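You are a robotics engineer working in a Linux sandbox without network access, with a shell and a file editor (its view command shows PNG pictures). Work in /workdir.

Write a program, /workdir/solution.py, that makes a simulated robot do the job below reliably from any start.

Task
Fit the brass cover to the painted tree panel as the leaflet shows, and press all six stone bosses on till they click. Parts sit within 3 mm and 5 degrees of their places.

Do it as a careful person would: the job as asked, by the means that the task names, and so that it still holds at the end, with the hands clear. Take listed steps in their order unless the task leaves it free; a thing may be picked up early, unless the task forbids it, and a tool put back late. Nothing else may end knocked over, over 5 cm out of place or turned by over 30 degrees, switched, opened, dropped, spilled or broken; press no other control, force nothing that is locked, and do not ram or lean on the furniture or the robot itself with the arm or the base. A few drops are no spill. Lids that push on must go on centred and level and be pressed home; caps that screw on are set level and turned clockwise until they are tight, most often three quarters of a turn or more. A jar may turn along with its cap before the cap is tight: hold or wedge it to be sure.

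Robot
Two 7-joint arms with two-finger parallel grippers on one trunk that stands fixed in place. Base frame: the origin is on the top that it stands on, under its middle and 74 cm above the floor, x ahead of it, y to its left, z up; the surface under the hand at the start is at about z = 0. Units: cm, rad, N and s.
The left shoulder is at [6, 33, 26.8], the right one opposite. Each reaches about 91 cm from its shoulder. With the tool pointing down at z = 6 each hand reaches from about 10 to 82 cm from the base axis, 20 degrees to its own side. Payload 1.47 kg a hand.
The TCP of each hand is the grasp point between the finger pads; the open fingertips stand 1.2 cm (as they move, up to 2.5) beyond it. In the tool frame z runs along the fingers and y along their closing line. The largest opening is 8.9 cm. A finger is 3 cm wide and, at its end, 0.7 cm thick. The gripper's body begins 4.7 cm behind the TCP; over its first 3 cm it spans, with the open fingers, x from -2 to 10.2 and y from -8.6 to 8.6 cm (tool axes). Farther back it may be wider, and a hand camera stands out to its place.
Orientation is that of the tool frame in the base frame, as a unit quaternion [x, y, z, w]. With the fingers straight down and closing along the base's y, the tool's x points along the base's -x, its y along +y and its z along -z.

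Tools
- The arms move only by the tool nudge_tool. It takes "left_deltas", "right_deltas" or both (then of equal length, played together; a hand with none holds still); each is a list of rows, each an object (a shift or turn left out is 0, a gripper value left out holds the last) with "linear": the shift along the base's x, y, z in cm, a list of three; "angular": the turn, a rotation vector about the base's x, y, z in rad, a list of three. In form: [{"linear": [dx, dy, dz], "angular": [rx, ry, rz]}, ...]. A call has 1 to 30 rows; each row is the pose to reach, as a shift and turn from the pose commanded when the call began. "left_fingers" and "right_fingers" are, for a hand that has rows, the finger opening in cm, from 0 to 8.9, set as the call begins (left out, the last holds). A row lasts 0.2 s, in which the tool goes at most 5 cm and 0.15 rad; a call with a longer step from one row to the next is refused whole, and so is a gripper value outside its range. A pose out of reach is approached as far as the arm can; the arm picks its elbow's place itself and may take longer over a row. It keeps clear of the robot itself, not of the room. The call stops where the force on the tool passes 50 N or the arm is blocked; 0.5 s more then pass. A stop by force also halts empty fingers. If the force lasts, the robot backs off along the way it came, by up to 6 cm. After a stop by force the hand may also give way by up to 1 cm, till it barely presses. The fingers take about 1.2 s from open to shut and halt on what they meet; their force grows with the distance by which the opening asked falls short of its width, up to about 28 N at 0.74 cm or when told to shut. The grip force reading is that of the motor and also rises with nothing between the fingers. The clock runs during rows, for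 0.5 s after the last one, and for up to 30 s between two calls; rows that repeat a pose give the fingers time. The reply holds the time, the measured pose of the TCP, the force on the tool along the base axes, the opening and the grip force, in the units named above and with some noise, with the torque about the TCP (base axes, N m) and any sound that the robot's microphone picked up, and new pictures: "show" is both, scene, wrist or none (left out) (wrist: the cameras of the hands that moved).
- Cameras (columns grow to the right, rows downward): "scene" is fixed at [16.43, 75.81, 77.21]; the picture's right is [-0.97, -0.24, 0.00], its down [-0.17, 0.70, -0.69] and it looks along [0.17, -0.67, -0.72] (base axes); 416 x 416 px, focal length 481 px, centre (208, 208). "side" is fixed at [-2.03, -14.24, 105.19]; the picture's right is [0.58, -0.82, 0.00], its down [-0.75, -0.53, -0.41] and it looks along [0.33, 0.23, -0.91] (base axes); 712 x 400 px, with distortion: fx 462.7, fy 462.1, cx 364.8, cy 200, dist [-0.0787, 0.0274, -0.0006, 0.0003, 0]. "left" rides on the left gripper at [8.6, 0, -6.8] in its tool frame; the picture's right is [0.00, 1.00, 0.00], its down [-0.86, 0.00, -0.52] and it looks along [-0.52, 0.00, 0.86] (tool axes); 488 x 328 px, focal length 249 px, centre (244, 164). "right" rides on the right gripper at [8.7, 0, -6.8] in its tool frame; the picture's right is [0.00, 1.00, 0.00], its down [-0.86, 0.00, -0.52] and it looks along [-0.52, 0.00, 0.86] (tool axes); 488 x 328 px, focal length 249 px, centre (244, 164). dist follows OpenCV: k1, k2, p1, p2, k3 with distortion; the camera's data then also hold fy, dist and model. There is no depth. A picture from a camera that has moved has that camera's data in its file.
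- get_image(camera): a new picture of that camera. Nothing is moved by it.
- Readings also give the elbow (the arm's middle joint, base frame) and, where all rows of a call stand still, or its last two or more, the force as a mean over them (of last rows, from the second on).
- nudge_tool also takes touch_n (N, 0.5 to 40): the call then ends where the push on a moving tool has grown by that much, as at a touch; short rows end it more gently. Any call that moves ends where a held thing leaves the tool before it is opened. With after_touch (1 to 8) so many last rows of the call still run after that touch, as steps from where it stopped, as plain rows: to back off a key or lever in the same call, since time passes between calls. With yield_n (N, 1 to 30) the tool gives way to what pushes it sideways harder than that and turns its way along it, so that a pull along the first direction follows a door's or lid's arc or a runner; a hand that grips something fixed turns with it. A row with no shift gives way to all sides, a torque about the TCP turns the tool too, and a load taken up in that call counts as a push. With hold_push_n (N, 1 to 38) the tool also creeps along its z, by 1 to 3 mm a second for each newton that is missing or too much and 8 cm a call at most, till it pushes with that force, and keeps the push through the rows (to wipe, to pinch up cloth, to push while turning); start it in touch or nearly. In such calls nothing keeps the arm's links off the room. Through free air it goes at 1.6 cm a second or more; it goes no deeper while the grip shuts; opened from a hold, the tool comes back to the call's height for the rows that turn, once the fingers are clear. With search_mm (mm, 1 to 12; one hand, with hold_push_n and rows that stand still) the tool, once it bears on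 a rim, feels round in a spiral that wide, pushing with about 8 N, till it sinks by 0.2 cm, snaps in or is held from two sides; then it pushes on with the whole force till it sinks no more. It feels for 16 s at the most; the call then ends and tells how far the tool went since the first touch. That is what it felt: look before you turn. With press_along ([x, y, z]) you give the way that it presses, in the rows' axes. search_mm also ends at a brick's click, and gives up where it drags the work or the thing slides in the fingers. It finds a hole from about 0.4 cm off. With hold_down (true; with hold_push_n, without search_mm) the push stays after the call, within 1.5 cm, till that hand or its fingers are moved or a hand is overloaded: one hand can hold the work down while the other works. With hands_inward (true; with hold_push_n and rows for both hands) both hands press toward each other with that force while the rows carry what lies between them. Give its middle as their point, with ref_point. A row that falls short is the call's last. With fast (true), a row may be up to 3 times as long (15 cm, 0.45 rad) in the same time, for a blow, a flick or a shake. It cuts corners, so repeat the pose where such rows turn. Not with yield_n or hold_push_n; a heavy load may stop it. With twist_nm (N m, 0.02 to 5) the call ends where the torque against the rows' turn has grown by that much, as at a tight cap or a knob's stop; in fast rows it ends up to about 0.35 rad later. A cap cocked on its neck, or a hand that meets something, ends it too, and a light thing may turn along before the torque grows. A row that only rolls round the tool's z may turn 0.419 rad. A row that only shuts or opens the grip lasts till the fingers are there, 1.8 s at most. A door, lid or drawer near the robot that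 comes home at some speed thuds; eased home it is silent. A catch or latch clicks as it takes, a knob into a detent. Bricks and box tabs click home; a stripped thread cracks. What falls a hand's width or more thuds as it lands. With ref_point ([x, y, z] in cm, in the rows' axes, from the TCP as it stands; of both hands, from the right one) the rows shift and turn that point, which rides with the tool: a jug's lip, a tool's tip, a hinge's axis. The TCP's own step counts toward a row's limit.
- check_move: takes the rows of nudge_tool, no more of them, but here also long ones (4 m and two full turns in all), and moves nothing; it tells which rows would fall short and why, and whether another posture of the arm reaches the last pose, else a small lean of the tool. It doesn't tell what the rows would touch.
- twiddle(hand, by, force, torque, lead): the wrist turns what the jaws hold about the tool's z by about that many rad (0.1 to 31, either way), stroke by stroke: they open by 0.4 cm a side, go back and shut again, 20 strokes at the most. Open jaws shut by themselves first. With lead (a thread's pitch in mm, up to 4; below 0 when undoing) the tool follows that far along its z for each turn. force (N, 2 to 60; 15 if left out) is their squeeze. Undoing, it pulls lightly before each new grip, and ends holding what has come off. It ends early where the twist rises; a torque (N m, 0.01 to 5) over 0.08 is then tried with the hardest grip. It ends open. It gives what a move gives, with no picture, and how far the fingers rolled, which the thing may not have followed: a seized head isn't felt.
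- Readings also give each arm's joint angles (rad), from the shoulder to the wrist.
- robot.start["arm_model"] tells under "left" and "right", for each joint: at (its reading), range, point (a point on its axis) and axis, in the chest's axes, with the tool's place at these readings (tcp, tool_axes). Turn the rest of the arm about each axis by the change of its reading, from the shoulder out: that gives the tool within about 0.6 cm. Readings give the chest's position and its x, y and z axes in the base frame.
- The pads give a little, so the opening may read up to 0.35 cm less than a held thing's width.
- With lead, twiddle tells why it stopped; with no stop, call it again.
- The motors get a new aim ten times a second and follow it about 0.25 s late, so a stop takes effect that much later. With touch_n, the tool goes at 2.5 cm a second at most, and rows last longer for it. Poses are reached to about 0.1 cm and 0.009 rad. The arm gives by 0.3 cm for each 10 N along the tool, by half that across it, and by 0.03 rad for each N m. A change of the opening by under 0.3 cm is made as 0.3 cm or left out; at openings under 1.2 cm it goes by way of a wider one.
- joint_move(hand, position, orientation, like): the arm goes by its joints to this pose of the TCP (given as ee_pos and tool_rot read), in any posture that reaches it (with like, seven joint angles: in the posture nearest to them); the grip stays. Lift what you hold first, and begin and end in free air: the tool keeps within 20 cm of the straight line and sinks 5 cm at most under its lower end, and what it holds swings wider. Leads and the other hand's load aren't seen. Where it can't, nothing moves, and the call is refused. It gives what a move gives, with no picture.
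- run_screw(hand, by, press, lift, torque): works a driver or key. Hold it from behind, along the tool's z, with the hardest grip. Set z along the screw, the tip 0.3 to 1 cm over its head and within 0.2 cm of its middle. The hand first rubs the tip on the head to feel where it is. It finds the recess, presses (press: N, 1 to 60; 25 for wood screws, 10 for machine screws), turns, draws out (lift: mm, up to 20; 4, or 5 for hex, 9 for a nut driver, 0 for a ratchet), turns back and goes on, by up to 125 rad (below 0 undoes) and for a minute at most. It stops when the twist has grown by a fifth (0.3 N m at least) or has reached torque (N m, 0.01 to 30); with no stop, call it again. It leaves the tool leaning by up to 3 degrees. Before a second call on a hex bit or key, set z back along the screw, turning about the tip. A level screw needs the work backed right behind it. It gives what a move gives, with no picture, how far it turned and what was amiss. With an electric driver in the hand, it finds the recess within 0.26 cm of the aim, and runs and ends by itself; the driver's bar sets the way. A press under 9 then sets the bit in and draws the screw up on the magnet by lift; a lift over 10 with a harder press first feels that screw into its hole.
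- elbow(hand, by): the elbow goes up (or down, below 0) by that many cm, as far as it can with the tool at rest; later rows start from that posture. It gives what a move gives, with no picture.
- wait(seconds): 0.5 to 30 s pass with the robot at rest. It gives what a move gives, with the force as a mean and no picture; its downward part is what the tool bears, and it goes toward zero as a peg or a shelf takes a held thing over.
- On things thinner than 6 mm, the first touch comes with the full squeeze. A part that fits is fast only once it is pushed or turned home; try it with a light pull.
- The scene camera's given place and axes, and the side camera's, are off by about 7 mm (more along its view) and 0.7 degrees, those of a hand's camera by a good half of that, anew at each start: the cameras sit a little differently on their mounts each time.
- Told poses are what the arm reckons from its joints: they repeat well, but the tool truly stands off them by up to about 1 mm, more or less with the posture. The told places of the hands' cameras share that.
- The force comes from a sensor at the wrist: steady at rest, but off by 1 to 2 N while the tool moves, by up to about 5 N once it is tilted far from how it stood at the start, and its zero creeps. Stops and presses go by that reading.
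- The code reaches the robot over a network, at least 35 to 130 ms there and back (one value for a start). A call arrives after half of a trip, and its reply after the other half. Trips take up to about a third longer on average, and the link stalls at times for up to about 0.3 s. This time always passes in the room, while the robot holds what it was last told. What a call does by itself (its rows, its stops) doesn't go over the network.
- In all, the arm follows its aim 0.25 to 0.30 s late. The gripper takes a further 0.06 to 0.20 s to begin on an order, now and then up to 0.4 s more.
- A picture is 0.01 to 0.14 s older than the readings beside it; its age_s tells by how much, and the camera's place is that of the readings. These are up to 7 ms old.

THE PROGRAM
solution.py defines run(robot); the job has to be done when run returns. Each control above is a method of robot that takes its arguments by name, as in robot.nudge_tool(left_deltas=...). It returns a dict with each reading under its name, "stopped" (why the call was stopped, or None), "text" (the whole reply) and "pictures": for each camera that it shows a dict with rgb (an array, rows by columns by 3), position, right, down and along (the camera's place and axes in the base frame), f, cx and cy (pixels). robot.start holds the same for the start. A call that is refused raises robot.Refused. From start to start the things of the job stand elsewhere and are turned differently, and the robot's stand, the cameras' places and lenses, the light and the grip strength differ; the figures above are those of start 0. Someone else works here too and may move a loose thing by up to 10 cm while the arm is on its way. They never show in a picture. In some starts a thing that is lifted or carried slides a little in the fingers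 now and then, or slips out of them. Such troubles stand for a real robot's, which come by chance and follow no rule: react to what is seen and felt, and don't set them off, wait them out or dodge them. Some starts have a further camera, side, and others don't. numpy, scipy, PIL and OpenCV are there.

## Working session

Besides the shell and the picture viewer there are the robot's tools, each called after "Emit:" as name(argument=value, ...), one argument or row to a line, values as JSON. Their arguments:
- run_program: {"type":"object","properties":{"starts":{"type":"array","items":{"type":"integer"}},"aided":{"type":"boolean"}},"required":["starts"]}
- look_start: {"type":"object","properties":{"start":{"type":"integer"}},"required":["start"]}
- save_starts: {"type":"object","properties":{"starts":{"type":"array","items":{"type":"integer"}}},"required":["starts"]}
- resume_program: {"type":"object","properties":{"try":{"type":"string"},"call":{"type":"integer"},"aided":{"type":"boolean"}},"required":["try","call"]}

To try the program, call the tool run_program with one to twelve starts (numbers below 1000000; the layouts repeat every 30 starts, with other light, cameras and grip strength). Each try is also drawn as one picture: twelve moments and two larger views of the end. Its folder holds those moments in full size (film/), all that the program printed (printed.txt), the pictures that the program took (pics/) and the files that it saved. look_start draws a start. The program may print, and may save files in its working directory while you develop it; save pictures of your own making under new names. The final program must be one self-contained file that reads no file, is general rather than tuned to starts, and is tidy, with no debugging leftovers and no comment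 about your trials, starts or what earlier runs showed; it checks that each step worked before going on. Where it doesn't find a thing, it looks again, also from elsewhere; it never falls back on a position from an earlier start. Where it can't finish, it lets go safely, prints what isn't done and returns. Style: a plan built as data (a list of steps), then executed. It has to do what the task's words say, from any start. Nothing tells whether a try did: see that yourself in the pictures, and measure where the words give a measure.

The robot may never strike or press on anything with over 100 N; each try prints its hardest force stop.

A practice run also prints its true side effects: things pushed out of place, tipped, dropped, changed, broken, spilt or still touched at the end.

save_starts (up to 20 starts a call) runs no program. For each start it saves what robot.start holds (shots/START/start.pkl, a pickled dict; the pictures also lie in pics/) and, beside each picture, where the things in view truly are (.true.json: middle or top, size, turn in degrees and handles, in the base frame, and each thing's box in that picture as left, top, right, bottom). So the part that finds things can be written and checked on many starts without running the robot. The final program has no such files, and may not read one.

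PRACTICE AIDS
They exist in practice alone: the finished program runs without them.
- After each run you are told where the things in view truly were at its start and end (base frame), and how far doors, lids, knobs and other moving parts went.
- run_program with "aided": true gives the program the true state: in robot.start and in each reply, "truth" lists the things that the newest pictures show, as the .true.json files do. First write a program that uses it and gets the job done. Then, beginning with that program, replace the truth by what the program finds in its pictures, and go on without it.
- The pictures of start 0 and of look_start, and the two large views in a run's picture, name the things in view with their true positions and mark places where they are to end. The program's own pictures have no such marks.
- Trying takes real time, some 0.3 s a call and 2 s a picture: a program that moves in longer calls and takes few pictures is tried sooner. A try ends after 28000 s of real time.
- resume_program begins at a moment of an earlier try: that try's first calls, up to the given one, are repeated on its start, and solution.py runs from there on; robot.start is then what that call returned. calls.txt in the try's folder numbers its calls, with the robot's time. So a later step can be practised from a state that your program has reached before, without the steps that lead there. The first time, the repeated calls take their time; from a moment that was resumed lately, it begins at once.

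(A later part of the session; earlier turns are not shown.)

```bash
cd /workdir && cat src/10_vision.py; cat dev/debug.py; cat dev/off.py; cat dev/ed.py; cat build.sh
```

```text
# ---------------------------------------------------------------- pictures

def disc(radius):
    return cv2.getStructuringElement(cv2.MORPH_ELLIPSE, (2 * radius + 1,) * 2)


def filled(image):
    """A map with its small enclosed gaps, such as highlights and pearls, filled in."""
    image = cv2.morphologyEx(image.astype(np.float32), cv2.MORPH_CLOSE, np.ones((3, 3)))
    _, labels, stats, _ = cv2.connectedComponentsWithStats((image < 0.5).astype(np.uint8), connectivity=4)
    gaps = (stats[labels, cv2.CC_STAT_AREA] < 300) & (labels > 0)
    return np.maximum(image, cv2.dilate(gaps.astype(np.float32), disc(1)))


class View:
    """A hand camera's picture, with maps of how much each pixel looks like each material."""

    def __init__(self, picture, tool, opening, offset, mount, tint, painted):
        axes = np.column_stack([picture["right"], picture["down"], picture["along"]])
        self.told = pose(offset[:3, :3] @ Rotation.from_matrix(axes).as_matrix(), apply(tool, [CAMERA_PLACE])[0])
        self.camera = self.told @ mount
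        self.lens = np.array([[picture["f"], 0, picture["cx"] - 0.5],
                              [0, picture["f"], picture["cy"] - 0.5], [0, 0, 1]])
        self.fingers = [apply(tool, solid) for solid in finger_solids(opening)]
        self.rgb = cv2.GaussianBlur(picture["rgb"].astype(np.float32), (0, 0), 0.7)
        self.shape = self.rgb.shape[:2]
        red, green, blue = np.log(self.rgb + 6).transpose(2, 0, 1)
        self.warm, self.yellow = warm, yellow = red - green - tint[0], green - blue - tint[1]
        glare = ramp(self.rgb[..., 0], 200, 240)
        golden = ramp(yellow + 0.14 * ramp(self.rgb[..., 0], 140, 210), 0.32, 0.48)
        brass = golden * ramp(warm, -0.06, 0.04) * ramp(warm, 0.52, 0.42)
        brass *= np.where(self.cover(painted), ramp(yellow - warm, 0.22, 0.32) * ramp(warm, 0.04, 0.12), 1)
        self.stone = {"red": filled(ramp(warm - yellow, 0.2, 0.45) * ramp(warm, 0.3, 0.5)),
                      "green": filled(ramp(warm, -0.14, -0.32) * ramp(yellow, 0.1, 0.22))}
        stones = np.maximum(*self.stone.values())
        self.near_stone = cv2.dilate(cv2.erode(stones, np.ones((2, 2))), disc(3))
        rim = np.maximum(golden, ramp(warm, 0.25, 0.4)) * self.near_stone
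        self.part = filled(np.clip(brass + glare + stones + rim, 0, 1))
        light = self.rgb.max(2) + 6
        sunk = ramp(cv2.morphologyEx(light, cv2.MORPH_CLOSE, disc(8)) / light, 1.5, 2.1)
        self.bore = sunk * cv2.erode(self.part, disc(2)) * (1 - self.near_stone)
        self.blue = ramp(yellow, -0.1, -0.25) * ramp(warm, 0, -0.15)
        self.paper = ramp(np.hypot(warm, yellow), 0.13, 0.08)

    def project(self, points):
        local = (np.asarray(points) - self.camera[:3, 3]) @ self.camera[:3, :3]
        pixels = local @ self.lens.T
        return pixels[..., :2] / np.maximum(pixels[..., 2:], 0.5)

    def homography(self, origin, first, second):
        """From coordinates along two vectors of a plane to pixels."""
        plane = np.column_stack([first, second, origin - self.camera[:3, 3]])
        return self.lens @ self.camera[:3, :3].T @ plane

    def on_level(self, pixels, height):
        rays = np.column_stack([pixels, np.ones(len(pixels))]) @ inverse(self.lens).T @ self.camera[:3, :3].T
        return self.camera[:3, 3] + rays * (height - self.camera[2, 3]) / rays[:, 2:]

    def sample(self, image, pixels):
        return map_coordinates(image, [pixels[..., 1], pixels[..., 0]], output=float, order=1, mode="nearest")

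    def inside(self, pixels, border=1):
        return ((pixels > border) & (pixels < np.array(self.shape[::-1]) - 1 - border)).all(-1)

    def shows(self, pixels, hidden):
        return self.inside(pixels) & (self.sample(hidden.astype(np.float32), pixels) == 0)

    def cover(self, solids, margin=0):
        """The pixels that convex solids cover."""
        canvas = np.zeros(self.shape, np.uint8)
        for solid in solids:
            ahead = (solid - self.camera[:3, 3]) @ self.camera[:3, 2] > 1
            if ahead.sum() > 2:
                fill(canvas, self.project(solid[ahead]))
        return cv2.dilate(canvas, disc(margin)) > 0

    def behind_fingers(self):
        return self.cover(self.fingers, 3)


def fill(canvas, pixels, value=255):
    hull = cv2.convexHull(np.round(np.clip(pixels, -2e4, 2e4) * 16).astype(np.int32))
    cv2.fillConvexPoly(canvas, hull, value, shift=4)


# ---------------------------------------------------------------- the panel and the cameras' mounts

PANEL_CORNERS = np.array([(x * PANEL_HALF[0], y * PANEL_HALF[1], BLUE_TOP)
                          for x, y in ((1, 1), (-1, 1), (-1, -1), (1, -1))])


def level_pose(x, y, yaw):
    return shift(x, y) @ turn(Z, np.degrees(yaw))


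def spot_panel(view):
    """The panel's rough pose, with x from the painted ground to the tree's top, or None."""
    contours, _ = cv2.findContours((view.blue > 0.5).astype(np.uint8), cv2.RETR_EXTERNAL, cv2.CHAIN_APPROX_SIMPLE)
    for contour in sorted(contours, key=cv2.contourArea, reverse=True)[:3]:
        outline = view.on_level(contour[:, 0], PANEL_TOP)[:, :2]
        centre, size, angle = cv2.minAreaRect(outline.astype(np.float32))
        if np.abs(np.sort(size)[::-1] - 2 * np.array(PANEL_HALF)).max() < 2:
            yaw = np.radians(angle + (90 if size[0] < size[1] else 0))
            ends = [level_pose(*centre, yaw + half_turn) for half_turn in (0, np.pi)]
            sky = lattice((5, 7.5), (-5, 5), (PANEL_TOP, PANEL_TOP), 1)
            return max(ends, key=lambda end: view.sample(view.blue, view.project(apply(end, sky))).mean())
    return None


def panel_edge_points(view, panel, reach):
    """Pixels where the blue face ends, near its expected edges, and the edge that each is on."""
    corners = apply(panel, PANEL_CORNERS)
    blueness, hidden = view.rgb[..., 2] - view.rgb[..., 0], view.behind_fingers().astype(np.float32)
    offsets, span = np.arange(-reach - 3, reach + 3.01, 0.25), 24
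    edges, pixels = [], []
    for edge, (a, b) in enumerate(zip(corners, np.roll(corners, -1, 0))):
        line = view.project(a + (b - a) * np.linspace(0.03, 0.97, 50)[:, None])
        along = unit(line[-1] - line[0])
        outward = np.array([along[1], -along[0]])
        outward *= np.sign(outward @ (line[25] - view.project(corners.mean(0))))
        probes = line[:, None] + offsets[:, None] * outward
        profiles = np.mean([view.sample(blueness, probes + k * along) for k in (-1, 0, 1)], 0)
        usable = view.inside(probes).all(1) & (view.sample(hidden, probes).max(1) == 0)
        for point, profile in zip(line[usable], profiles[usable]):
            k = np.argmax(profile[:-span] - profile[span:])
            high, low = profile[k], profile[k + span]
            if high > 10 and low < 0:
                depth = 0.25 * (ramp(profile[k:k + span + 1], low, high).sum() - 0.5)
                edges.append(edge)
                pixels.append(point + (offsets[k] + depth) * outward)
    return np.array(edges, int), np.array(pixels).reshape(-1, 2)


def calibrate(views, panel):
    """The camera's mount and the panel's pose that fit all views, and the misfit in pixels."""
    def misses(values, found):
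        corners = apply(level_pose(*values[6:]), PANEL_CORNERS)
        gaps = [values[:6] / [0.5, 0.5, 0.8, 0.01, 0.01, 0.01]]
        for view, (edges, pixels) in zip(views, found):
            view.camera = view.told @ twist(values[:6])
            ends = view.project(corners)
            along = (np.roll(ends, -1, 0) - ends)[edges]
            away = pixels - ends[edges]
            gaps.append((away[:, 0] * along[:, 1] - away[:, 1] * along[:, 0]) / np.hypot(*along.T))
        return np.concatenate(gaps)

    values = np.r_[np.zeros(6), panel[:2, 3], np.radians(heading_of(panel))]
    for reach in (20, 6, 2):
        found = [panel_edge_points(view, level_pose(*values[6:]), reach) for view in views]
        values = least_squares(misses, values, loss="soft_l1", f_scale=0.3, x_scale="jac", args=(found,)).x
        gaps = misses(values, found)
    misfit = np.median(np.abs(gaps)) if len(gaps) > 60 * len(views) else np.inf
    return twist(values[:6]), level_pose(*values[6:]), misfit


def tint_of(views, panel):
    """The camera's colour cast: how far the board round the panel is off its own colour."""
    x, y = PANEL_HALF
    wood = apply(panel, lattice((-x - 4, x + 4), (-y - 12, y + 12), (BOARD_TOP, BOARD_TOP), 0.5))
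    colours = []
    for view in views:
        pixels = view.project(wood)
        hidden = view.behind_fingers() | view.cover([apply(panel, PANEL_CORNERS)], 20) | (view.part > 0.3)
        pixels = pixels[view.shows(pixels, hidden)]
        colours.append(np.column_stack([view.sample(view.warm, pixels), view.sample(view.yellow, pixels)]))
    return np.median(np.vstack(colours), 0) - (0.10, 0.16)


def standardised(values):
    return (values - values.mean()) / (values.std() + 1e-6)


class Painting:
    """The colours of the painted tree, by which the panel is followed when it shifts in its cleats."""

    def __init__(self, views, panel, hidden):
        points = lattice((-7.4, 7.4), (-5.4, 5.4), (PANEL_TOP, PANEL_TOP), 0.1)
        colours, counts = np.zeros((2, len(points)))
        for view, mask in zip(views, hidden):
            pixels = view.project(apply(panel, points))
            shown = view.shows(pixels, mask)
            colours, counts = colours + shown * view.sample(view.yellow, pixels), counts + shown
        self.points, self.colours = points[counts > 0], (colours / np.maximum(counts, 1))[counts > 0]

    def follow(self, view, panel, hidden):
        """The panel's pose as a view has it, or None if the view shows too little of the painting."""
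        def misses(values, image):
            swollen = points * (1 + values[3], 1 + values[3], 1)
            colours = view.sample(image, view.project(apply(panel @ level_pose(*values[:3]), swollen)))
            return np.r_[standardised(colours) - known, 100 * values[3]]

        shown = view.shows(view.project(apply(panel, self.points)), hidden)
        if (self.colours[shown] > 0).sum() < 0.3 * (self.colours > 0).sum():
            return None
        points, known = self.points[shown], standardised(self.colours[shown])
        values = np.zeros(4)
        for blur in (4, 1):
            image = cv2.GaussianBlur(view.yellow, (0, 0), blur)
            values = least_squares(misses, values, loss="soft_l1", f_scale=0.4, x_scale=(1, 1, 0.2, 0.2),
                                   args=(image,), max_nfev=25).x
        return panel @ level_pose(*values[:3]) if np.mean(misses(values, image) ** 2) < 0.25 else None


# ---------------------------------------------------------------- fitting outlines

class Patch:
    """The piece of a view round a part, to compare with the part's drawn outline."""
    FINE = 3

    def __init__(self, view, kind, guess, ignored, blur):
        self.view, self.kind = view, kind
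        pixels = view.project(apply(guess, kind.vertices))
        self.scale = view.lens[0, 0] / distance(view.camera, guess)
        self.step = max(1, int(blur * self.scale / 1.2))
        self.blur = max(0.8, blur * self.scale / self.step)
        border = 1.2 * self.scale + 3 * blur * self.scale
        self.low = np.maximum(pixels.min(0) - border, 0).astype(int)
        high = np.minimum(pixels.max(0) + border, view.shape[::-1]).astype(int)
        self.size = (high - self.low) // self.step
        self.usable = self.size.min() > 4
        if self.usable:
            if kind is ARCH:
                ignored = ignored | view.cover([apply(guess, pearl) for pearl in PEARLS], 1)
            self.weight = (self.crop((~ignored).astype(np.float32)) > 0.99).astype(np.float32)
            maps = [view.part] + ([view.stone[kind.colour], view.bore] if kind.colour else [])
            self.seen = self.soften([self.crop(image) for image in maps])

    def crop(self, image):
        (x, y), (right, bottom) = self.low, self.low + self.size * self.step
        return cv2.resize(image[y:bottom, x:right], tuple(self.size), interpolation=cv2.INTER_AREA)

    def soften(self, layers):
        return np.array([cv2.GaussianBlur(layer * self.weight, (0, 0), self.blur) for layer in layers])

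    def draw(self, matrix):
        """The part's outline and, for a boss, those of its stone and its bore."""
        def outline(solid):
            pixels = self.view.project(apply(matrix, solid))
            return (pixels - self.low + 0.5) * self.FINE / self.step - 0.5

        layers = [np.zeros(self.size[::-1] * self.FINE, np.uint8) for _ in self.seen]
        for solid in self.kind.solids:
            fill(layers[0], outline(solid))
        if self.kind.colour:
            eye_height = (self.view.camera[:3, 3] - matrix[:3, 3]) @ matrix[:3, 2]
            fill(layers[1], outline(self.kind.stone))
            if eye_height < COLLAR / 2:
                fill(layers[1], outline(self.kind.pieces[0]), 0)
            if eye_height < -COLLAR / 2:
                fill(layers[2], outline(BORE))
        return self.soften([cv2.resize(layer, tuple(self.size), interpolation=cv2.INTER_AREA) / np.float32(255)
                            for layer in layers])

    def areas(self, matrix):
        """The areas that the picture contradicts, that are drawn and that it bears out."""
        drawn = self.draw(matrix)
        near = cv2.dilate((drawn[0] > 0.5).astype(np.uint8), disc(int(0.35 * self.scale / self.step) + 1))
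        wrong = (drawn[:2] - self.seen[:2]) ** 2 * near
        gain = (drawn * (2 * self.seen - drawn)).sum((1, 2)) @ [1, 1, 2][:len(drawn)]
        return np.array([wrong.sum(), drawn[0].sum(), gain]) * (self.step / self.scale) ** 2


class Evidence:
    """Views of a part, with the pixels to leave out of each."""

    def __init__(self, views, ignored):
        self.views, self.ignored = views, ignored

    def patches(self, kind, guess, blur):
        patches = [Patch(view, kind, guess, mask, blur) for view, mask in zip(self.views, self.ignored)]
        return [patch for patch in patches if patch.usable]

    def judge(self, kind, matrix, patches=None):
        patches = self.patches(kind, matrix, 0.08) if patches is None else patches
        wrong, area, gain = np.sum([(0, 0, 0)] + [patch.areas(matrix) for patch in patches], 0)
        return Part(kind, matrix, wrong / area if area > 0.5 else 1.0, gain)

    def fit(self, kind, guess, spread, blurs=(0.25, 0.08), axes=None):
        """The part near guess whose outline fits the views best.

        spread says how far it may stray along and about each of its own axes, or those of the pose axes.
        """
        def moved(values):
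            return frame @ twist(values) @ inverse(frame) @ guess

        frame = guess if axes is None else placed(axes, guess[:3, 3])
        lever = max(kind.half_length, 1.0)
        free = [k for k in range(6) if spread[k] > 0]
        prior = np.r_[1 / np.array(spread, float)[free] ** 2, 1 / 0.06 ** 2]
        values = np.zeros(6)
        for blur in blurs:
            patches = self.patches(kind, moved(values), blur)
            steps = np.diag(blur * np.array([1, 1, 1, 1 / min(lever, 2.5), 1 / lever, 1 / lever]))[free]
            for _ in range(6):
                normal, pull = np.diag(prior), -prior * np.r_[values[free], 0]
                for patch in patches:
                    drawn = patch.draw(moved(values))
                    slopes = [(patch.draw(moved(values + step)) - patch.draw(moved(values - step))) / (2 * step.sum())
                              for step in steps]
                    swell = np.hypot(*np.gradient(drawn, axis=(1, 2))) * patch.scale / patch.step
                    columns = np.reshape(slopes + [swell], (len(free) + 1, -1))
                    normal += columns @ columns.T
                    pull += columns @ (patch.seen - drawn).ravel()
                change = np.linalg.solve(normal, pull)[:-1]
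                size = np.abs(change / steps.sum(1)).max()
                values[free] += change / max(1, size / 2.5)
                if size < 0.1:
                    break
        return self.judge(kind, moved(values), patches)

    def slid(self, kind, guess, blurs=(0.25, 0.08)):
        """The part that fits the views best when it is only slid and turned on the level."""
        return self.fit(kind, guess, (1, 1, 0, 0, 0, 0.3 * (kind.form != "boss")), blurs, levelled(guess))

    def pearls_show(self, arch_pose):
        """Whether the arch's upper face is the one with the pearls."""
        def yellowness(view, angles):
            lift = np.sign(arch_pose[2, 2]) * (PLATE / 2 + 0.08)
            dots = np.column_stack([3.6 * np.cos(angles), 3.6 * np.sin(angles), 0 * angles + lift])
            return np.median(view.sample(view.yellow, view.project(apply(arch_pose, dots))))

        between = (PEARL_ANGLES[1:] + PEARL_ANGLES[:-1]) / 2
        return max(yellowness(view, between) - yellowness(view, PEARL_ANGLES) for view in self.views) > 0.1

    def tipped_boss(self, kind, rough):
        """The boss near a rough pose, leaning whichever way fits best."""
        middle = self.fit(kind, rough, (1, 1, 1, 0, 0, 0), (0.4, 0.2)).pose @ shift(z=0.15)
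        leans = [turn(Z, yaw) @ turn(Y, tilt) for tilt, count in ((0, 1), (40, 8), (90, 12), (135, 10), (180, 1))
                 for yaw in np.arange(count) * 360 / count]
        patches = self.patches(kind, middle, 0.15)
        guesses = sorted((middle @ lean @ shift(z=-0.15) for lean in leans),
                         key=lambda guess: -self.judge(kind, guess, patches).gain)
        return max((self.fit(kind, guess, (1, 1, 1, 0.5, 0.5, 0), (0.25, 0.08)) for guess in guesses[:4]), key=gain_of)


def gain_of(part):
    return part.gain


# ======== DEV ONLY ========
import pickle as _pk, time as _tm, traceback as _tb
np.set_printoptions(suppress=True, linewidth=200, precision=2)
_LOG = {'views': [], 'fits': []}
_T0 = _tm.time()
_S = {'truth': None, 'depth': 0, 'n': 0, 'side': 'left'}
def _say(*a):
    print(*a, flush=True)
def _desc(T):
    return '%s yaw %.1f tilt %.1f' % (np.round(T[:3, 3], 2), heading_of(T), tilt_of(T))
def _hook(cls, name):
    def deco(f):
        old = cls[name] if isinstance(cls, dict) else getattr(cls, name)
        new = lambda *a, **k: f(old, *a, **k)
        cls.__setitem__(name, new) if isinstance(cls, dict) else setattr(cls, name, new)
    return deco
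def _true(kind, T):
    tr = _S['truth']
    things = tr['things'] if isinstance(tr, dict) else tr or []
    things = [t for t in things if isinstance(t, dict) and any(w in t['name'] for w in ('strip', 'boss', 'arch'))]
    if not things: return None, ''
    v = apply(T, kind.vertices); mid = apply(T, [(kind.vertices.min(0) + kind.vertices.max(0)) / 2])[0]
    t = min(things, key=lambda t: np.linalg.norm(np.array(t['centre']) - mid))
    return np.array(t['centre']) - mid, '%s yaw %s tilt %s' % (t['name'][:7], t['yaw'], t['tilt'])
@_hook(Hand, 'view')
def _(old, self):
    r = self.link.call("get_image", camera=self.side); picture = r["pictures"][self.side]; _S['truth'] = truth = r.get('truth')
    v = View(picture, self.tool, self.opening, self.offset, self.mount, self.tint, self.room.painted if self.room else [])
    v.index = len(_LOG['views'])
    _LOG['views'].append(dict(side=self.side, jpg=cv2.imencode('.png', picture['rgb'])[1], pic={k: x for k, x in picture.items() if k != 'rgb'}, tool=self.tool, opening=self.opening, offset=self.offset, mount=self.mount, tint=self.tint, truth=truth, time=self.link.reading['time'], panel=self.room and self.room.panel, places=self.room and [(k.name, p) for k, p in self.room.places], held=self.held and (self.held.kind.name, self.held.pose)))
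    return v
@_hook(Link, 'call')
def _(old, self, control, **k):
    _S['n'] += 1
    r = old(self, control, **k)
    if control != 'get_image' and 'time' in r:
        side = _S['side'] = k.get('hand') or ('left' if 'left_deltas' in k else 'right' if 'right_deltas' in k else _S['side'])
        opts = {a: (round(b, 2) if isinstance(b, float) else b) for a, b in k.items() if a not in ('left_deltas', 'right_deltas', 'position', 'orientation', 'like', 'hand')}
        extra = [l for l in r['text'].split('\n') if not l.startswith(('left', 'right', 'time', 'chest', 'head pan', 'truth'))]
        _say('   .%d t%.0f %s %s %s -> %s F%s w%.2f %s' % (_S['n'], r['time'], control[:5], side[0], opts or '', r[side + '_ee_pos'], r[side + '_wrist_force'], r[side + '_gripper_width'], ' | '.join(e[:70] for e in extra)))
    return r
@_hook(globals(), 'calibrate')
def _(old, views, panel):
    m, p, e = old(views, panel)
    _say('CAL mount', np.round(m[:3, 3], 3), np.round(np.degrees(Rotation.from_matrix(m[:3, :3]).as_rotvec()), 2), 'panel', _desc(p), 'misfit %.3f' % e)
    return m, p, e
@_hook(Room, '__init__')
def _(old, self, panel, leaflet):
    old(self, panel, leaflet); _LOG['panel'] = panel; _LOG['leaflet'] = leaflet
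    _say('ROOM panel', _desc(panel), 'leaflet', leaflet[:2, 3] - panel[:2, 3])
@_hook(Evidence, 'fit')
def _(old, self, kind, guess, *a, **k):
    p = old(self, kind, guess, *a, **k)
    if not _S['depth']:
        _LOG['fits'].append(dict(how='fit', kind=kind.name, guess=guess, views=[v.index for v in self.views], pose=p.pose, misfit=p.misfit, ignored=[np.packbits(m) for m in self.ignored]))
        _say(' FIT#%d' % (len(_LOG['fits']) - 1), kind.name, [v.index for v in self.views], _desc(p.pose), 'moved', np.round((inverse(guess) @ p.pose)[:3, 3], 2), np.round(np.degrees(rotation_between(np.eye(4), inverse(guess) @ p.pose)), 1), 'misfit %.3f gain %.2f' % (p.misfit, p.gain / kind.area / len(self.views)))
    return p
@_hook(Observer, 'recognise')
def _(old, self, rough, views):
    _S['depth'] += 1; t = _tm.time()
    p = old(self, rough, views)
    _S['depth'] -= 1
    _LOG['fits'].append(dict(how='rec', kind=p.kind.name, guess=levelled(rough.pose), views=[v.index for v in views], pose=p.pose, misfit=p.misfit))
    _say((' REC#%d' if len(views) < 4 else ' SUR#%d') % (len(_LOG['fits']) - 1), p.kind.name, 'v%d' % views[0].index, _desc(p.pose), 'misfit %.3f gain %.2f' % (p.misfit, p.gain / p.kind.area / len(views)), *(('TRUE', *_true(p.kind, p.pose)) if len(views) < 4 else ()))
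    return p
@_hook(Observer, 'measure_hold')
def _(old, self, hand, view, *a):
    before = hand.held.pose
    r = old(self, hand, view, *a)
    d, s = _true(hand.held.kind, hand.tool @ hand.held.pose)
    _say(' HOLD', hand.held.kind.name, 'v%d' % view.index, a, 'changed', np.round(hand.held.pose[:3, 3] - before[:3, 3], 2), 'tilt %.1f' % tilt_of(hand.tool @ hand.held.pose), 'ERR(tool)', None if d is None else np.round(d @ hand.tool[:3, :3], 2), s)
    return r
@_hook(Observer, 'follow_panel')
def _(old, self, hand, view):
    if hand.held:
        d, s = _true(hand.held.kind, hand.tool @ hand.held.pose)
        _say(' HOVER', hand.held.kind.name, 'v%d' % view.index, 'ERR(tool)', None if d is None else np.round(d @ hand.tool[:3, :3], 2), s)
    return old(self, hand, view)
@_hook(Worker, 'pick')
def _(old, self, g):
    _say('PICK', g.hand.side, g.part.kind.name, 'tool', _desc(g.tool), 'held', _desc(g.held.pose), 'open %.1f cost %.1f' % (g.opening, g.cost))
    return old(self, g)
@_hook(Worker, 'lower')
def _(old, self, hand, tool, place):
    r = old(self, hand, tool, place)
    _say(' DEPTH', r, np.round(hand.tool[:3, 3] - tool[:3, 3], 2))
    return r
@_hook(Setback, '__init__')
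def _(old, self, *a):
    old(self, *a); _say('SETBACK', *a)
@_hook(Painting, 'follow')
def _(old, self, view, panel, hidden):
    r = old(self, view, panel, hidden)
    _say(' PANEL v%d' % view.index, None if r is None else _desc(r))
    return r
@_hook(Worker, 'carry_out')
def _(old, self, step):
    _say('STEP', step.name, 't%.0f' % self.link.reading['time'])
    return old(self, step)
@_hook(Evidence, 'judge')
def _(old, self, kind, matrix, patches=None):
    p = old(self, kind, matrix, patches)
    if patches is None:
        _LOG['fits'].append(dict(how='judge', kind=kind.name, guess=matrix, views=[v.index for v in self.views], pose=p.pose, misfit=p.misfit, ignored=[np.packbits(m) for m in self.ignored]))
        _say(' JUDGE#%d' % (len(_LOG['fits']) - 1), kind.name, [v.index for v in self.views], 'misfit %.3f gain %.2f' % (p.misfit, p.gain / kind.area / len(self.views)))
    return p
@_hook(globals(), 'free_place')
def _(old, hand, held, width, near):
    T, c = old(hand, held, width, near)
    _say(' FREE', None if T is None else (_desc(T), _desc(T @ held.pose)), '%.1f' % c)
    return T, c
def _wrap(body):
    def wrapped(robot):
        try:
            body(robot)
        except Exception:
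            _say(_tb.format_exc())
        _pk.dump(_LOG, open('log.pkl', 'wb'))
        _say('real %.0f s, cpu %.0f s' % (_tm.time() - _T0, _tm.process_time()))
        _say(' ' * 2500)
    return wrapped
if 'run' in globals():
    run = _wrap(run)
"""offline helpers: exec(open('dev/off.py').read())"""
import glob, pickle, sys, json, time
src=''.join(open(f).read() for f in sorted(glob.glob('/workdir/src/*.py')))
open('/tmp/clean_src.py','w').write(src)
exec(compile(src,'/tmp/clean_src.py','exec'))
np.set_printoptions(suppress=True, linewidth=200, precision=2)
KINDS_BY={k.name:k for k in (LONG_STRIP,SHORT_STRIP,ARCH,RED_BOSS,GREEN_BOSS)}
def load(run):
    r,_,st=str(run).partition('.'); d=glob.glob(f'/workdir/runs/{int(r):03d}_start{st or "*"}')[0]
    L=pickle.load(open(d+'/log.pkl','rb'))
    if 'tint' not in L['views'][0]:
        L['tints']={s:tint_of([mkview(L,i,(0,0)) for i in r],L['panel']) for s,r in (('left',range(3,8)),('right',range(8,13)))}
    return L
def mkview(L,i,tint=None):
    e=L['views'][i]
    pic=dict(e['pic']); pic['rgb']=cv2.imdecode(e['jpg'],1)
    v=View(pic,e['tool'],e['opening'],e['offset'],e['mount'],tint if tint is not None else e.get('tint',L.get('tints',{}).get(e['side'],(0,0))),[apply(L['panel'],a) for a in PAINTED_AREAS]); v.raw=pic['rgb']; v.index=i; v.side=e['side']
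    return v
def desc(T): return '%s yaw %.1f tilt %.1f' % (np.round(T[:3, 3], 2), np.degrees(np.arctan2(T[1, 0], T[0, 0])), tilt_of(T))
def crop(v,parts,size=300,img=None,margin=1.0,outline=True):
    pts=np.vstack([v.project(apply(p.pose,p.kind.vertices)) for p in parts])
    sc=v.lens[0,0]/distance(v.camera,parts[0].pose)
    c=(pts.min(0)+pts.max(0))/2; h=(pts.max(0)-pts.min(0)).max()/2+margin*sc
    k=size/(2*h)
    M=np.array([[k,0,size/2-k*c[0]],[0,k,size/2-k*c[1]]])
    im=v.raw if img is None else np.dstack([np.clip(img*255,0,255)]*3).astype(np.uint8) if img.ndim==2 else img
    out=cv2.warpAffine(im,M,(size,size),flags=cv2.INTER_CUBIC)
    if outline:
      for p,col in zip(parts,[(0,255,255),(255,0,255),(255,255,255)]*3):
        m=np.zeros((size,size),np.uint8)
        for s in p.solids(): fill(m,v.project(s)@M[:,:2].T+M[:,2])
        cs,_=cv2.findContours(m,cv2.RETR_LIST,cv2.CHAIN_APPROX_NONE); cv2.drawContours(out,cs,-1,col,1)
        if p.kind.stone is not None:
            m=np.zeros((size,size),np.uint8); fill(m,v.project(apply(p.pose,p.kind.stone))@M[:,:2].T+M[:,2])
            cs,_=cv2.findContours(m,cv2.RETR_LIST,cv2.CHAIN_APPROX_NONE); cv2.drawContours(out,cs,-1,col,1)
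    return out
def sheet(tiles,cols,name='/workdir/v.png'):
    h,w=tiles[0].shape[:2]
    tiles=list(tiles)+[np.zeros((h,w,3),np.uint8)]*(-len(tiles)%cols)
    im=np.vstack([np.hstack(tiles[i:i+cols]) for i in range(0,len(tiles),cols)])
    cv2.imwrite(name,im[...,::-1])
def label(im,t):
    im=np.ascontiguousarray(im); cv2.putText(im,t,(3,12),cv2.FONT_HERSHEY_SIMPLEX,0.4,(255,255,255),1); return im
def sub(path, old, new, count=1):
    s=open(path).read()
    assert s.count(old)>=1, (path, old[:60])
    open(path,'w').write(s.replace(old,new,count))
def between(path, a, b, new):
    s=open(path).read()
    i=s.index(a); j=len(s) if b is None else s.index(b,i)
    open(path,'w').write(s[:i]+new+s[j:])
G,V,R,H,P,W,N=['/workdir/src/'+n+'.py' for n in '00_geometry 10_vision 20_room 30_hand 40_grasp 50_work 60_plan'.split()]
#!/bin/bash
cd /workdir
cat src/*.py > solution.py
if [ -n "$1" ]; then cat dev/debug.py >> solution.py; fi
if [ -n "$2" ]; then cat dev/$2.py >> solution.py; fi
python3 -m py_compile solution.py && wc -l solution.py
```

```bash
cd /workdir && grep -n "STEP set the bottom right red" -A 75 runs/015_start0/printed.txt | cut -c1-260 | head -130
```

```text
442:STEP set the bottom right red stone boss t699
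443-   .444 t702 nudge l {'left_fingers': 8.9} -> [26.92, 6.94, 14.1] F[0.9, -0.7, -0.5] w8.85 
444-   .445 t705 joint l  -> [29.2, 48.16, 11.36] F[0.7, -0.3, -0.6] w8.85 
445-   .447 t707 joint l  -> [29.22, 34.47, 11.38] F[0.9, -0.3, -0.5] w8.85 
446-   .449 t710 joint l  -> [23.16, 41.3, 12.97] F[1.1, -0.5, -0.7] w8.85 
447- REC#65 green stone boss v144 [26.06 41.36  0.65] yaw 0.0 tilt 0.0 misfit 0.050 gain 1.75 TRUE [ 0.04 -0.06  0.06] green s yaw 174.0 tilt 0
448-   .451 t714 joint l  -> [34.34, 56.8, 42.0] F[0.8, -0.5, -0.8] w8.85 
449-   .452 t716 joint r  -> [45.76, -9.68, 27.49] F[0.0, 1.0, -0.6] w8.85 
450-   .453 t719 joint r  -> [19.62, 16.02, 10.99] F[-0.2, 1.1, -1.0] w8.85 
451-   .455 t722 joint r  -> [26.43, 27.79, 10.91] F[-0.6, 1.1, -0.5] w8.85 
452-   .457 t725 joint r  -> [27.68, 19.24, 7.77] F[-0.3, 1.0, -0.9] w8.85 
453- REC#66 green stone boss v147 [18.27 24.49  1.04] yaw -0.3 tilt 135.3 misfit 0.022 gain 1.32 TRUE [0.13 0.13 0.07] green s yaw 76.0 tilt 133
454-   .459 t731 joint r  -> [33.89, -15.66, 27.24] F[0.3, 0.1, -0.5] w8.85 
455-   .461 t734 joint r  -> [35.03, -1.29, 27.19] F[-0.1, 0.6, -0.7] w8.85 
456-   .463 t737 joint r  -> [55.98, -38.26, 27.23] F[0.3, 0.4, -0.6] w8.85 
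457-   .465 t740 joint r  -> [30.62, -0.06, 27.17] F[0.3, 0.2, -0.2] w8.85 
458-   .467 t744 joint r  -> [25.83, -42.37, 27.19] F[0.2, 0.5, -0.4] w8.85 
459-   .469 t748 joint r  -> [50.03, -2.23, 27.17] F[0.2, 0.2, -0.5] w8.85 
460-   .471 t750 joint r  -> [57.17, -42.36, 27.25] F[0.8, -0.1, -0.4] w8.85 
461-   .473 t753 joint r  -> [50.68, -2.68, 27.23] F[0.5, 0.3, -0.4] w8.85 
462-   .475 t756 joint r  -> [24.12, -42.66, 27.19] F[0.3, 0.3, -0.6] w8.85 
463-   .477 t760 joint r  -> [38.18, -46.15, 41.98] F[0.3, 0.2, -0.3] w8.85 
464-   .478 t763 joint l  -> [38.01, 31.81, 27.2] F[0.8, -0.7, -0.9] w8.85 
465-   .480 t765 joint l  -> [55.5, 27.61, 27.19] F[0.7, -0.4, -0.6] w8.85 
466-   .482 t769 joint l  -> [28.14, 37.23, 27.19] F[0.5, -0.4, -0.5] w8.85 
467-   .484 t773 joint l  -> [56.67, 27.11, 27.18] F[0.8, -0.5, -0.8] w8.85 
468-   .486 t776 joint l  -> [47.83, 3.23, 27.18] F[0.5, -0.6, -0.7] w8.85 
469-   .488 t778 joint l  -> [31.92, 0.61, 27.12] F[0.6, -0.6, -0.8] w8.85 
470-   .490 t782 joint l  -> [25.53, 42.89, 27.26] F[0.5, -0.9, -0.9] w8.85 
471-   .492 t786 joint l  -> [48.22, 3.19, 27.14] F[0.8, -0.3, -0.7] w8.85 
472-   .494 t788 joint l  -> [32.27, 0.75, 27.18] F[0.9, -0.4, -0.6] w8.85 
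473- SUR#67 brass arch v150 [ 21.65 -17.89   1.41] yaw -104.5 tilt 11.5 misfit 0.033 gain 0.51
474- SUR#68 red stone boss v150 [19.89 32.7   1.05] yaw -178.3 tilt 54.5 misfit 0.075 gain 0.40
475- SUR#69 red stone boss v150 [ -9.11 -52.31   0.65] yaw 0.0 tilt 0.0 misfit 0.252 gain 0.11
476- SUR#70 green stone boss v150 [18.39 24.56  1.04] yaw 36.2 tilt 130.0 misfit 0.060 gain 0.37
477- SUR#71 green stone boss v150 [26.03 41.28  0.65] yaw 0.0 tilt 0.0 misfit 0.127 gain 0.38
478-   .496 t807 joint l  -> [45.96, 29.17, 34.61] F[0.7, -0.5, -0.9] w8.85 
479-   .497 t810 joint l  -> [34.32, 56.79, 42.06] F[0.7, -0.6, -0.9] w8.85 
480-SETBACK the right hand finds no clear way
481-set the bottom right red stone boss: the right hand finds no clear way
482-   .498 t813 joint l  -> [39.51, 20.27, 27.21] F[0.6, -0.3, -0.9] w8.85 
483-   .500 t816 joint l  -> [49.21, 5.68, 27.19] F[0.6, -0.3, -1.0] w8.85 
484-   .502 t819 joint l  -> [32.42, 37.43, 27.19] F[0.5, -0.5, -0.6] w8.85 
485-   .504 t823 joint l  -> [50.77, 3.7, 27.17] F[1.0, -0.5, -0.7] w8.85 
486-   .506 t826 joint l  -> [31.47, 0.45, 27.18] F[0.4, -0.3, -0.9] w8.85 
487-   .508 t829 joint l  -> [47.75, 37.54, 27.23] F[1.0, -0.7, -0.7] w8.85 
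488-   .510 t833 joint l  -> [33.23, 0.82, 27.19] F[0.6, -0.5, -0.9] w8.85 
489-   .512 t834 joint l  -> [49.06, 2.84, 27.19] F[1.0, -0.5, -1.0] w8.85 
490-   .514 t837 joint l  -> [34.12, 1.07, 27.18] F[0.8, -0.7, -1.0] w8.85 
491-   .516 t840 joint l  -> [46.53, 29.87, 34.76] F[0.7, -0.4, -0.7] w8.85 
492-   .517 t842 joint l  -> [34.31, 56.76, 42.03] F[1.2, -0.6, -0.9] w8.85 
493-   .518 t844 joint r  -> [38.43, -34.76, 27.24] F[0.2, 0.3, -0.7] w8.85 
494-   .520 t847 joint r  -> [56.68, -33.9, 27.21] F[0.2, 0.1, -0.8] w8.85 
495-   .522 t851 joint r  -> [28.05, -34.5, 27.25] F[0.3, 0.4, -0.5] w8.85 
496-   .524 t854 joint r  -> [57.78, -33.85, 27.23] F[0.5, 0.2, -0.6] w8.85 
497-   .526 t857 joint r  -> [48.05, -3.21, 27.21] F[0.4, 0.5, -0.6] w8.85 
498-   .528 t860 joint r  -> [32.24, -0.72, 27.18] F[0.3, 0.6, -0.5] w8.85 
499-   .530 t862 joint r  -> [48.66, -3.14, 27.18] F[0.8, 0.5, -0.8] w8.85 
500-   .532 t865 joint r  -> [25.34, -42.42, 27.2] F[0.1, 0.7, -0.3] w8.85 
501-   .534 t869 joint r  -> [34.25, -3.0, 27.17] F[0.4, 0.5, -0.4] w8.85 
502- SUR#72 brass arch v168 [ 21.68 -17.89   1.41] yaw -104.3 tilt 11.5 misfit 0.042 gain 0.61
503- SUR#73 red stone boss v168 [19.8  32.69  1.05] yaw -167.9 tilt 53.8 misfit 0.074 gain 0.42
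504- SUR#74 green stone boss v168 [ -5.48 -52.08   2.91] yaw 179.5 tilt 47.0 misfit 0.547 gain -0.07
505- SUR#75 green stone boss v168 [18.32 24.52  1.02] yaw -13.4 tilt 127.4 misfit 0.052 gain 0.57
506- SUR#76 green stone boss v168 [25.96 41.31  0.65] yaw 0.0 tilt 0.0 misfit 0.124 gain 0.31
507-   .536 t884 joint r  -> [38.25, -46.09, 41.94] F[0.4, 0.2, -0.7] w8.85 
508-   .537 t887 joint l  -> [25.44, 48.92, 11.45] F[0.9, -0.5, -0.8] w8.85 
509-   .539 t889 joint l  -> [32.23, 36.99, 11.39] F[0.6, -0.7, -0.5] w8.85 
510-   .541 t891 joint l  -> [23.53, 39.88, 12.99] F[0.7, -0.5, -0.8] w8.85 
511- REC#77 green stone boss v186 [26.04 41.29  0.65] yaw 0.0 tilt 0.0 misfit 0.068 gain 1.77 TRUE [0.06 0.01 0.06] green s yaw 174.0 tilt 0
512-   .543 t895 joint l  -> [34.37, 56.85, 42.06] F[0.9, -0.3, -1.0] w8.85 
513-   .544 t898 joint r  -> [5.4, -48.4, 17.71] F[0.1, 0.9, -0.9] w8.85 
514-   .545 t900 joint r  -> [3.31, -52.23, 15.83] F[0.4, 5.1, 1.9] w8.85 stops so far: 1, the hardest at 129 N | stopped (right hand): the force on the tool passed its limit at 129 N 
515-SETBACK the right hand was stopped on its way: stopped (right hand): the force on the tool passed its limit at 129 N (the readings are from after the stop); the commanded pose is now the measured one
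516-set the bottom right red stone boss: the right hand was stopped on its way: stopped (right hand): the force on the tool passed its limit at 129 N (the readings are from after the stop); the commanded pose is now the measured one
517-   .546 t902 joint r  -> [5.15, -52.31, 15.88] F[-0.3, 1.6, -0.2] w8.85 stops so far: 2, the hardest at 129 N | stopped (right hand): the force on the tool passed its limit at 50 N (
```

```bash
cd /workdir && grep -n "STEP set the bottom right red" -A 400 runs/015_start0/printed.txt | cut -c1-200 | sed -n 75,130p; ls runs/015_start0/ runs/015_start0/film; cat tr.py
```

```text
516-set the bottom right red stone boss: the right hand was stopped on its way: stopped (right hand): the force on the tool passed its limit at 129 N (the readings are from after the stop); the comman
517-   .546 t902 joint r  -> [5.15, -52.31, 15.88] F[-0.3, 1.6, -0.2] w8.85 stops so far: 2, the hardest at 129 N | stopped (right hand): the force on the tool passed its limit at 50 N (
518-SETBACK the right hand was stopped on its way: stopped (right hand): the force on the tool passed its limit at 50 N (the readings are from after the stop); the commanded pose is now the measured o
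519-set the bottom right red stone boss: the right hand was stopped on its way: stopped (right hand): the force on the tool passed its limit at 50 N (the readings are from after the stop); the command
520-   .547 t904 joint r  -> [25.34, -49.95, 21.39] F[0.0, 0.6, -0.8] w8.85 stops so far: 2, the hardest at 129 N
521-   .548 t906 joint r  -> [37.05, -27.53, 27.22] F[0.5, 0.4, -0.9] w8.85 stops so far: 2, the hardest at 129 N
522-   .550 t909 joint r  -> [50.46, -43.2, 27.24] F[0.2, 0.2, -0.7] w8.85 stops so far: 2, the hardest at 129 N
523-   .552 t911 joint r  -> [34.04, -1.88, 27.26] F[0.3, 0.5, -0.7] w8.85 stops so far: 2, the hardest at 129 N
524-   .554 t914 joint r  -> [44.14, -0.58, 27.23] F[0.2, 0.6, -0.6] w8.85 stops so far: 2, the hardest at 129 N
525-   .556 t917 joint r  -> [53.47, -40.24, 27.16] F[0.3, 0.6, -0.7] w8.85 stops so far: 2, the hardest at 129 N
526-   .558 t920 joint r  -> [32.31, -0.37, 27.17] F[0.0, 0.6, -0.7] w8.85 stops so far: 2, the hardest at 129 N
527-   .560 t923 joint r  -> [48.34, -0.55, 27.18] F[0.4, 0.4, -0.7] w8.85 stops so far: 2, the hardest at 129 N
528-   .562 t926 joint r  -> [53.74, -40.94, 27.2] F[0.4, 0.5, -0.6] w8.85 stops so far: 2, the hardest at 129 N
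529-   .564 t929 joint r  -> [23.61, -39.17, 27.17] F[0.3, 0.4, -0.8] w8.85 stops so far: 2, the hardest at 129 N
530-   .566 t933 joint r  -> [38.16, -46.13, 42.0] F[0.2, 0.5, -0.7] w8.85 stops so far: 2, the hardest at 129 N
531-   .567 t935 joint l  -> [45.54, 28.28, 27.25] F[0.9, -0.6, -0.4] w8.85 stops so far: 2, the hardest at 129 N
532-   .569 t936 joint l  -> [46.59, 28.37, 27.21] F[0.9, -0.6, -0.7] w8.85 stops so far: 2, the hardest at 129 N
533-   .571 t939 joint l  -> [52.49, 6.2, 27.2] F[0.6, -0.6, -0.6] w8.85 stops so far: 2, the hardest at 129 N
534-   .573 t943 joint l  -> [29.93, 37.44, 27.22] F[0.8, -0.6, -0.6] w8.85 stops so far: 2, the hardest at 129 N
535-   .575 t946 joint l  -> [32.74, 0.83, 27.22] F[0.7, -0.8, -0.8] w8.85 stops so far: 2, the hardest at 129 N
536-   .577 t948 joint l  -> [48.83, 3.12, 27.23] F[1.1, -1.1, -0.7] w8.85 stops so far: 2, the hardest at 129 N
537-   .579 t951 joint l  -> [32.49, 0.47, 27.2] F[0.9, -0.6, -0.6] w8.85 stops so far: 2, the hardest at 129 N
538-   .581 t955 joint l  -> [48.16, 37.64, 27.19] F[0.8, -0.7, -0.7] w8.85 stops so far: 2, the hardest at 129 N
539-   .583 t957 joint l  -> [45.42, 0.3, 27.25] F[0.7, -0.7, -1.0] w8.85 stops so far: 2, the hardest at 129 N
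540- SUR#78 brass arch v189 [ 21.66 -17.91   1.41] yaw -104.7 tilt 11.5 misfit 0.035 gain 0.44
541- SUR#79 red stone boss v189 [ -8.06 -48.99   1.75] yaw 17.5 tilt 77.4 misfit 0.333 gain 0.11
542- SUR#80 green stone boss v189 [18.37 24.5   1.04] yaw -0.5 tilt 128.5 misfit 0.060 gain 0.58
543- SUR#81 green stone boss v189 [25.96 41.28  0.65] yaw 0.0 tilt 0.0 misfit 0.139 gain 0.37
544- SUR#82 red stone boss v189 [19.87 32.67  1.13] yaw 176.0 tilt 52.2 misfit 0.076 gain 0.42
545-   .585 t971 joint l  -> [50.85, 33.13, 35.44] F[0.8, -1.3, -0.9] w8.85 stops so far: 2, the hardest at 129 N
546-   .586 t974 joint l  -> [34.46, 56.73, 42.02] F[0.9, -0.7, -0.7] w8.85 stops so far: 2, the hardest at 129 N
547-   .587 t976 joint r  -> [21.35, -55.0, 35.88] F[0.5, 0.2, -1.7] w8.85 stops so far: 3, the hardest at 129 N | stopped (right hand): the force on the tool passed its limit at 72 N (
548-SETBACK the right hand was stopped on its way: stopped (right hand): the force on the tool passed its limit at 72 N (the readings are from after the stop); the commanded pose is now the measured o
549-set the bottom right red stone boss: the right hand was stopped on its way: stopped (right hand): the force on the tool passed its limit at 72 N (the readings are from after the stop); the command
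550-   .588 t979 joint r  -> [36.98, -27.49, 27.14] F[0.3, 0.4, -0.8] w8.85 stops so far: 3, the hardest at 129 N
551-   .590 t982 joint r  -> [50.41, -43.29, 27.28] F[0.4, 0.2, -0.9] w8.85 stops so far: 3, the hardest at 129 N
552-   .592 t984 joint r  -> [34.29, -1.84, 27.25] F[0.4, 0.1, -0.9] w8.85 stops so far: 3, the hardest at 129 N
553-   .594 t986 joint r  -> [44.2, -0.45, 27.22] F[0.2, 0.5, -0.6] w8.85 stops so far: 3, the hardest at 129 N
554-   .596 t989 joint r  -> [53.32, -40.33, 27.2] F[0.4, 0.4, -0.5] w8.85 stops so far: 3, the hardest at 129 N
555-   .598 t992 joint r  -> [32.05, -0.14, 27.18] F[0.3, 0.7, -0.7] w8.85 stops so far: 3, the hardest at 129 N
556-   .600 t994 joint r  -> [48.57, -0.71, 27.21] F[0.6, 0.4, -1.2] w8.85 stops so far: 3, the hardest at 129 N
557-   .602 t996 joint r  -> [53.96, -41.16, 27.19] F[0.2, -0.1, -0.8] w8.85 stops so far: 3, the hardest at 129 N
558-   .604 t1000 joint r  -> [24.45, -35.72, 27.22] F[0.2, 0.3, -0.8] w8.85 stops so far: 3, the hardest at 129 N
559-   .606 t1002 joint r  -> [38.26, -46.18, 42.01] F[0.5, 0.6, -0.8] w8.85 stops so far: 3, the hardest at 129 N
560-   .607 t1005 joint l  -> [45.55, 28.36, 27.2] F[1.1, -0.7, -0.6] w8.85 stops so far: 3, the hardest at 129 N
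561-   .609 t1008 joint l  -> [46.56, 28.31, 27.27] F[0.7, -0.9, -0.6] w8.85 stops so far: 3, the hardest at 129 N
562-   .611 t1011 joint l  -> [52.54, 6.15, 27.15] F[1.2, -1.0, -0.8] w8.85 stops so far: 3, the hardest at 129 N
563-   .613 t1013 joint l  -> [29.86, 37.6, 27.22] F[0.9, -0.7, -0.6] w8.85 stops so far: 3, the hardest at 129 N
564-   .615 t1016 joint l  -> [32.69, 0.74, 27.16] F[0.9, -0.7, -0.9] w8.85 stops so far: 3, the hardest at 129 N
565-   .617 t1018 joint l  -> [48.81, 3.15, 27.16] F[1.4, -1.0, -1.3] w8.85 stops so far: 3, the hardest at 129 N
566-   .619 t1020 joint l  -> [32.65, 0.59, 27.21] F[1.2, -1.1, -0.8] w8.85 stops so far: 3, the hardest at 129 N
567-   .621 t1024 joint l  -> [48.41, 37.62, 27.18] F[1.1, -0.8, -0.4] w8.85 stops so far: 3, the hardest at 129 N
568-   .623 t1027 joint l  -> [45.99, 0.6, 27.18] F[1.0, -0.8, -0.9] w8.85 stops so far: 3, the hardest at 129 N
569- SUR#83 brass arch v207 [ 21.68 -17.89   1.41] yaw -104.2 tilt 11.5 misfit 0.037 gain 0.43
570- SUR#84 red stone boss v207 [ -7.46 -54.33   1.88] yaw 135.0 tilt 40.0 misfit 1.000 gain 0.00
571- SUR#85 green stone boss v207 [18.34 24.52  0.96] yaw -0.0 tilt 134.7 misfit 0.057 gain 0.58
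runs/015_start0/:
calls.txt
film
film.png
log.pkl
pics
printed.txt
solution.py

runs/015_start0/film:
00_0s.png
01_38s.png
02_73s.png
03_149s.png
04_215s.png
05_296s.png
06_416s.png
07_573s.png
08_756s.png
09_946s.png
10_1115s.png
11_1272s.png
import json,glob,sys
def truth(s):
    d={}
    out=[]
    for f in sorted(glob.glob(f'shots/{s}/pics/*.true.json')):
        for t in json.load(open(f))['things']:
            k=(t['name'],tuple(t['centre']))
            if k not in d: d[k]=t; out.append(t)
    return out
if __name__=='__main__':
  for s in sys.argv[1:]:
    print('==',s)
    for t in truth(s): print('  ',t['name'],t['centre'],t['size'],t['yaw'],t['tilt'],t['foot_top_z'], {k:v for k,v in t.items() if k not in('name','centre','size','yaw','tilt','foot_top_z','box')})
```

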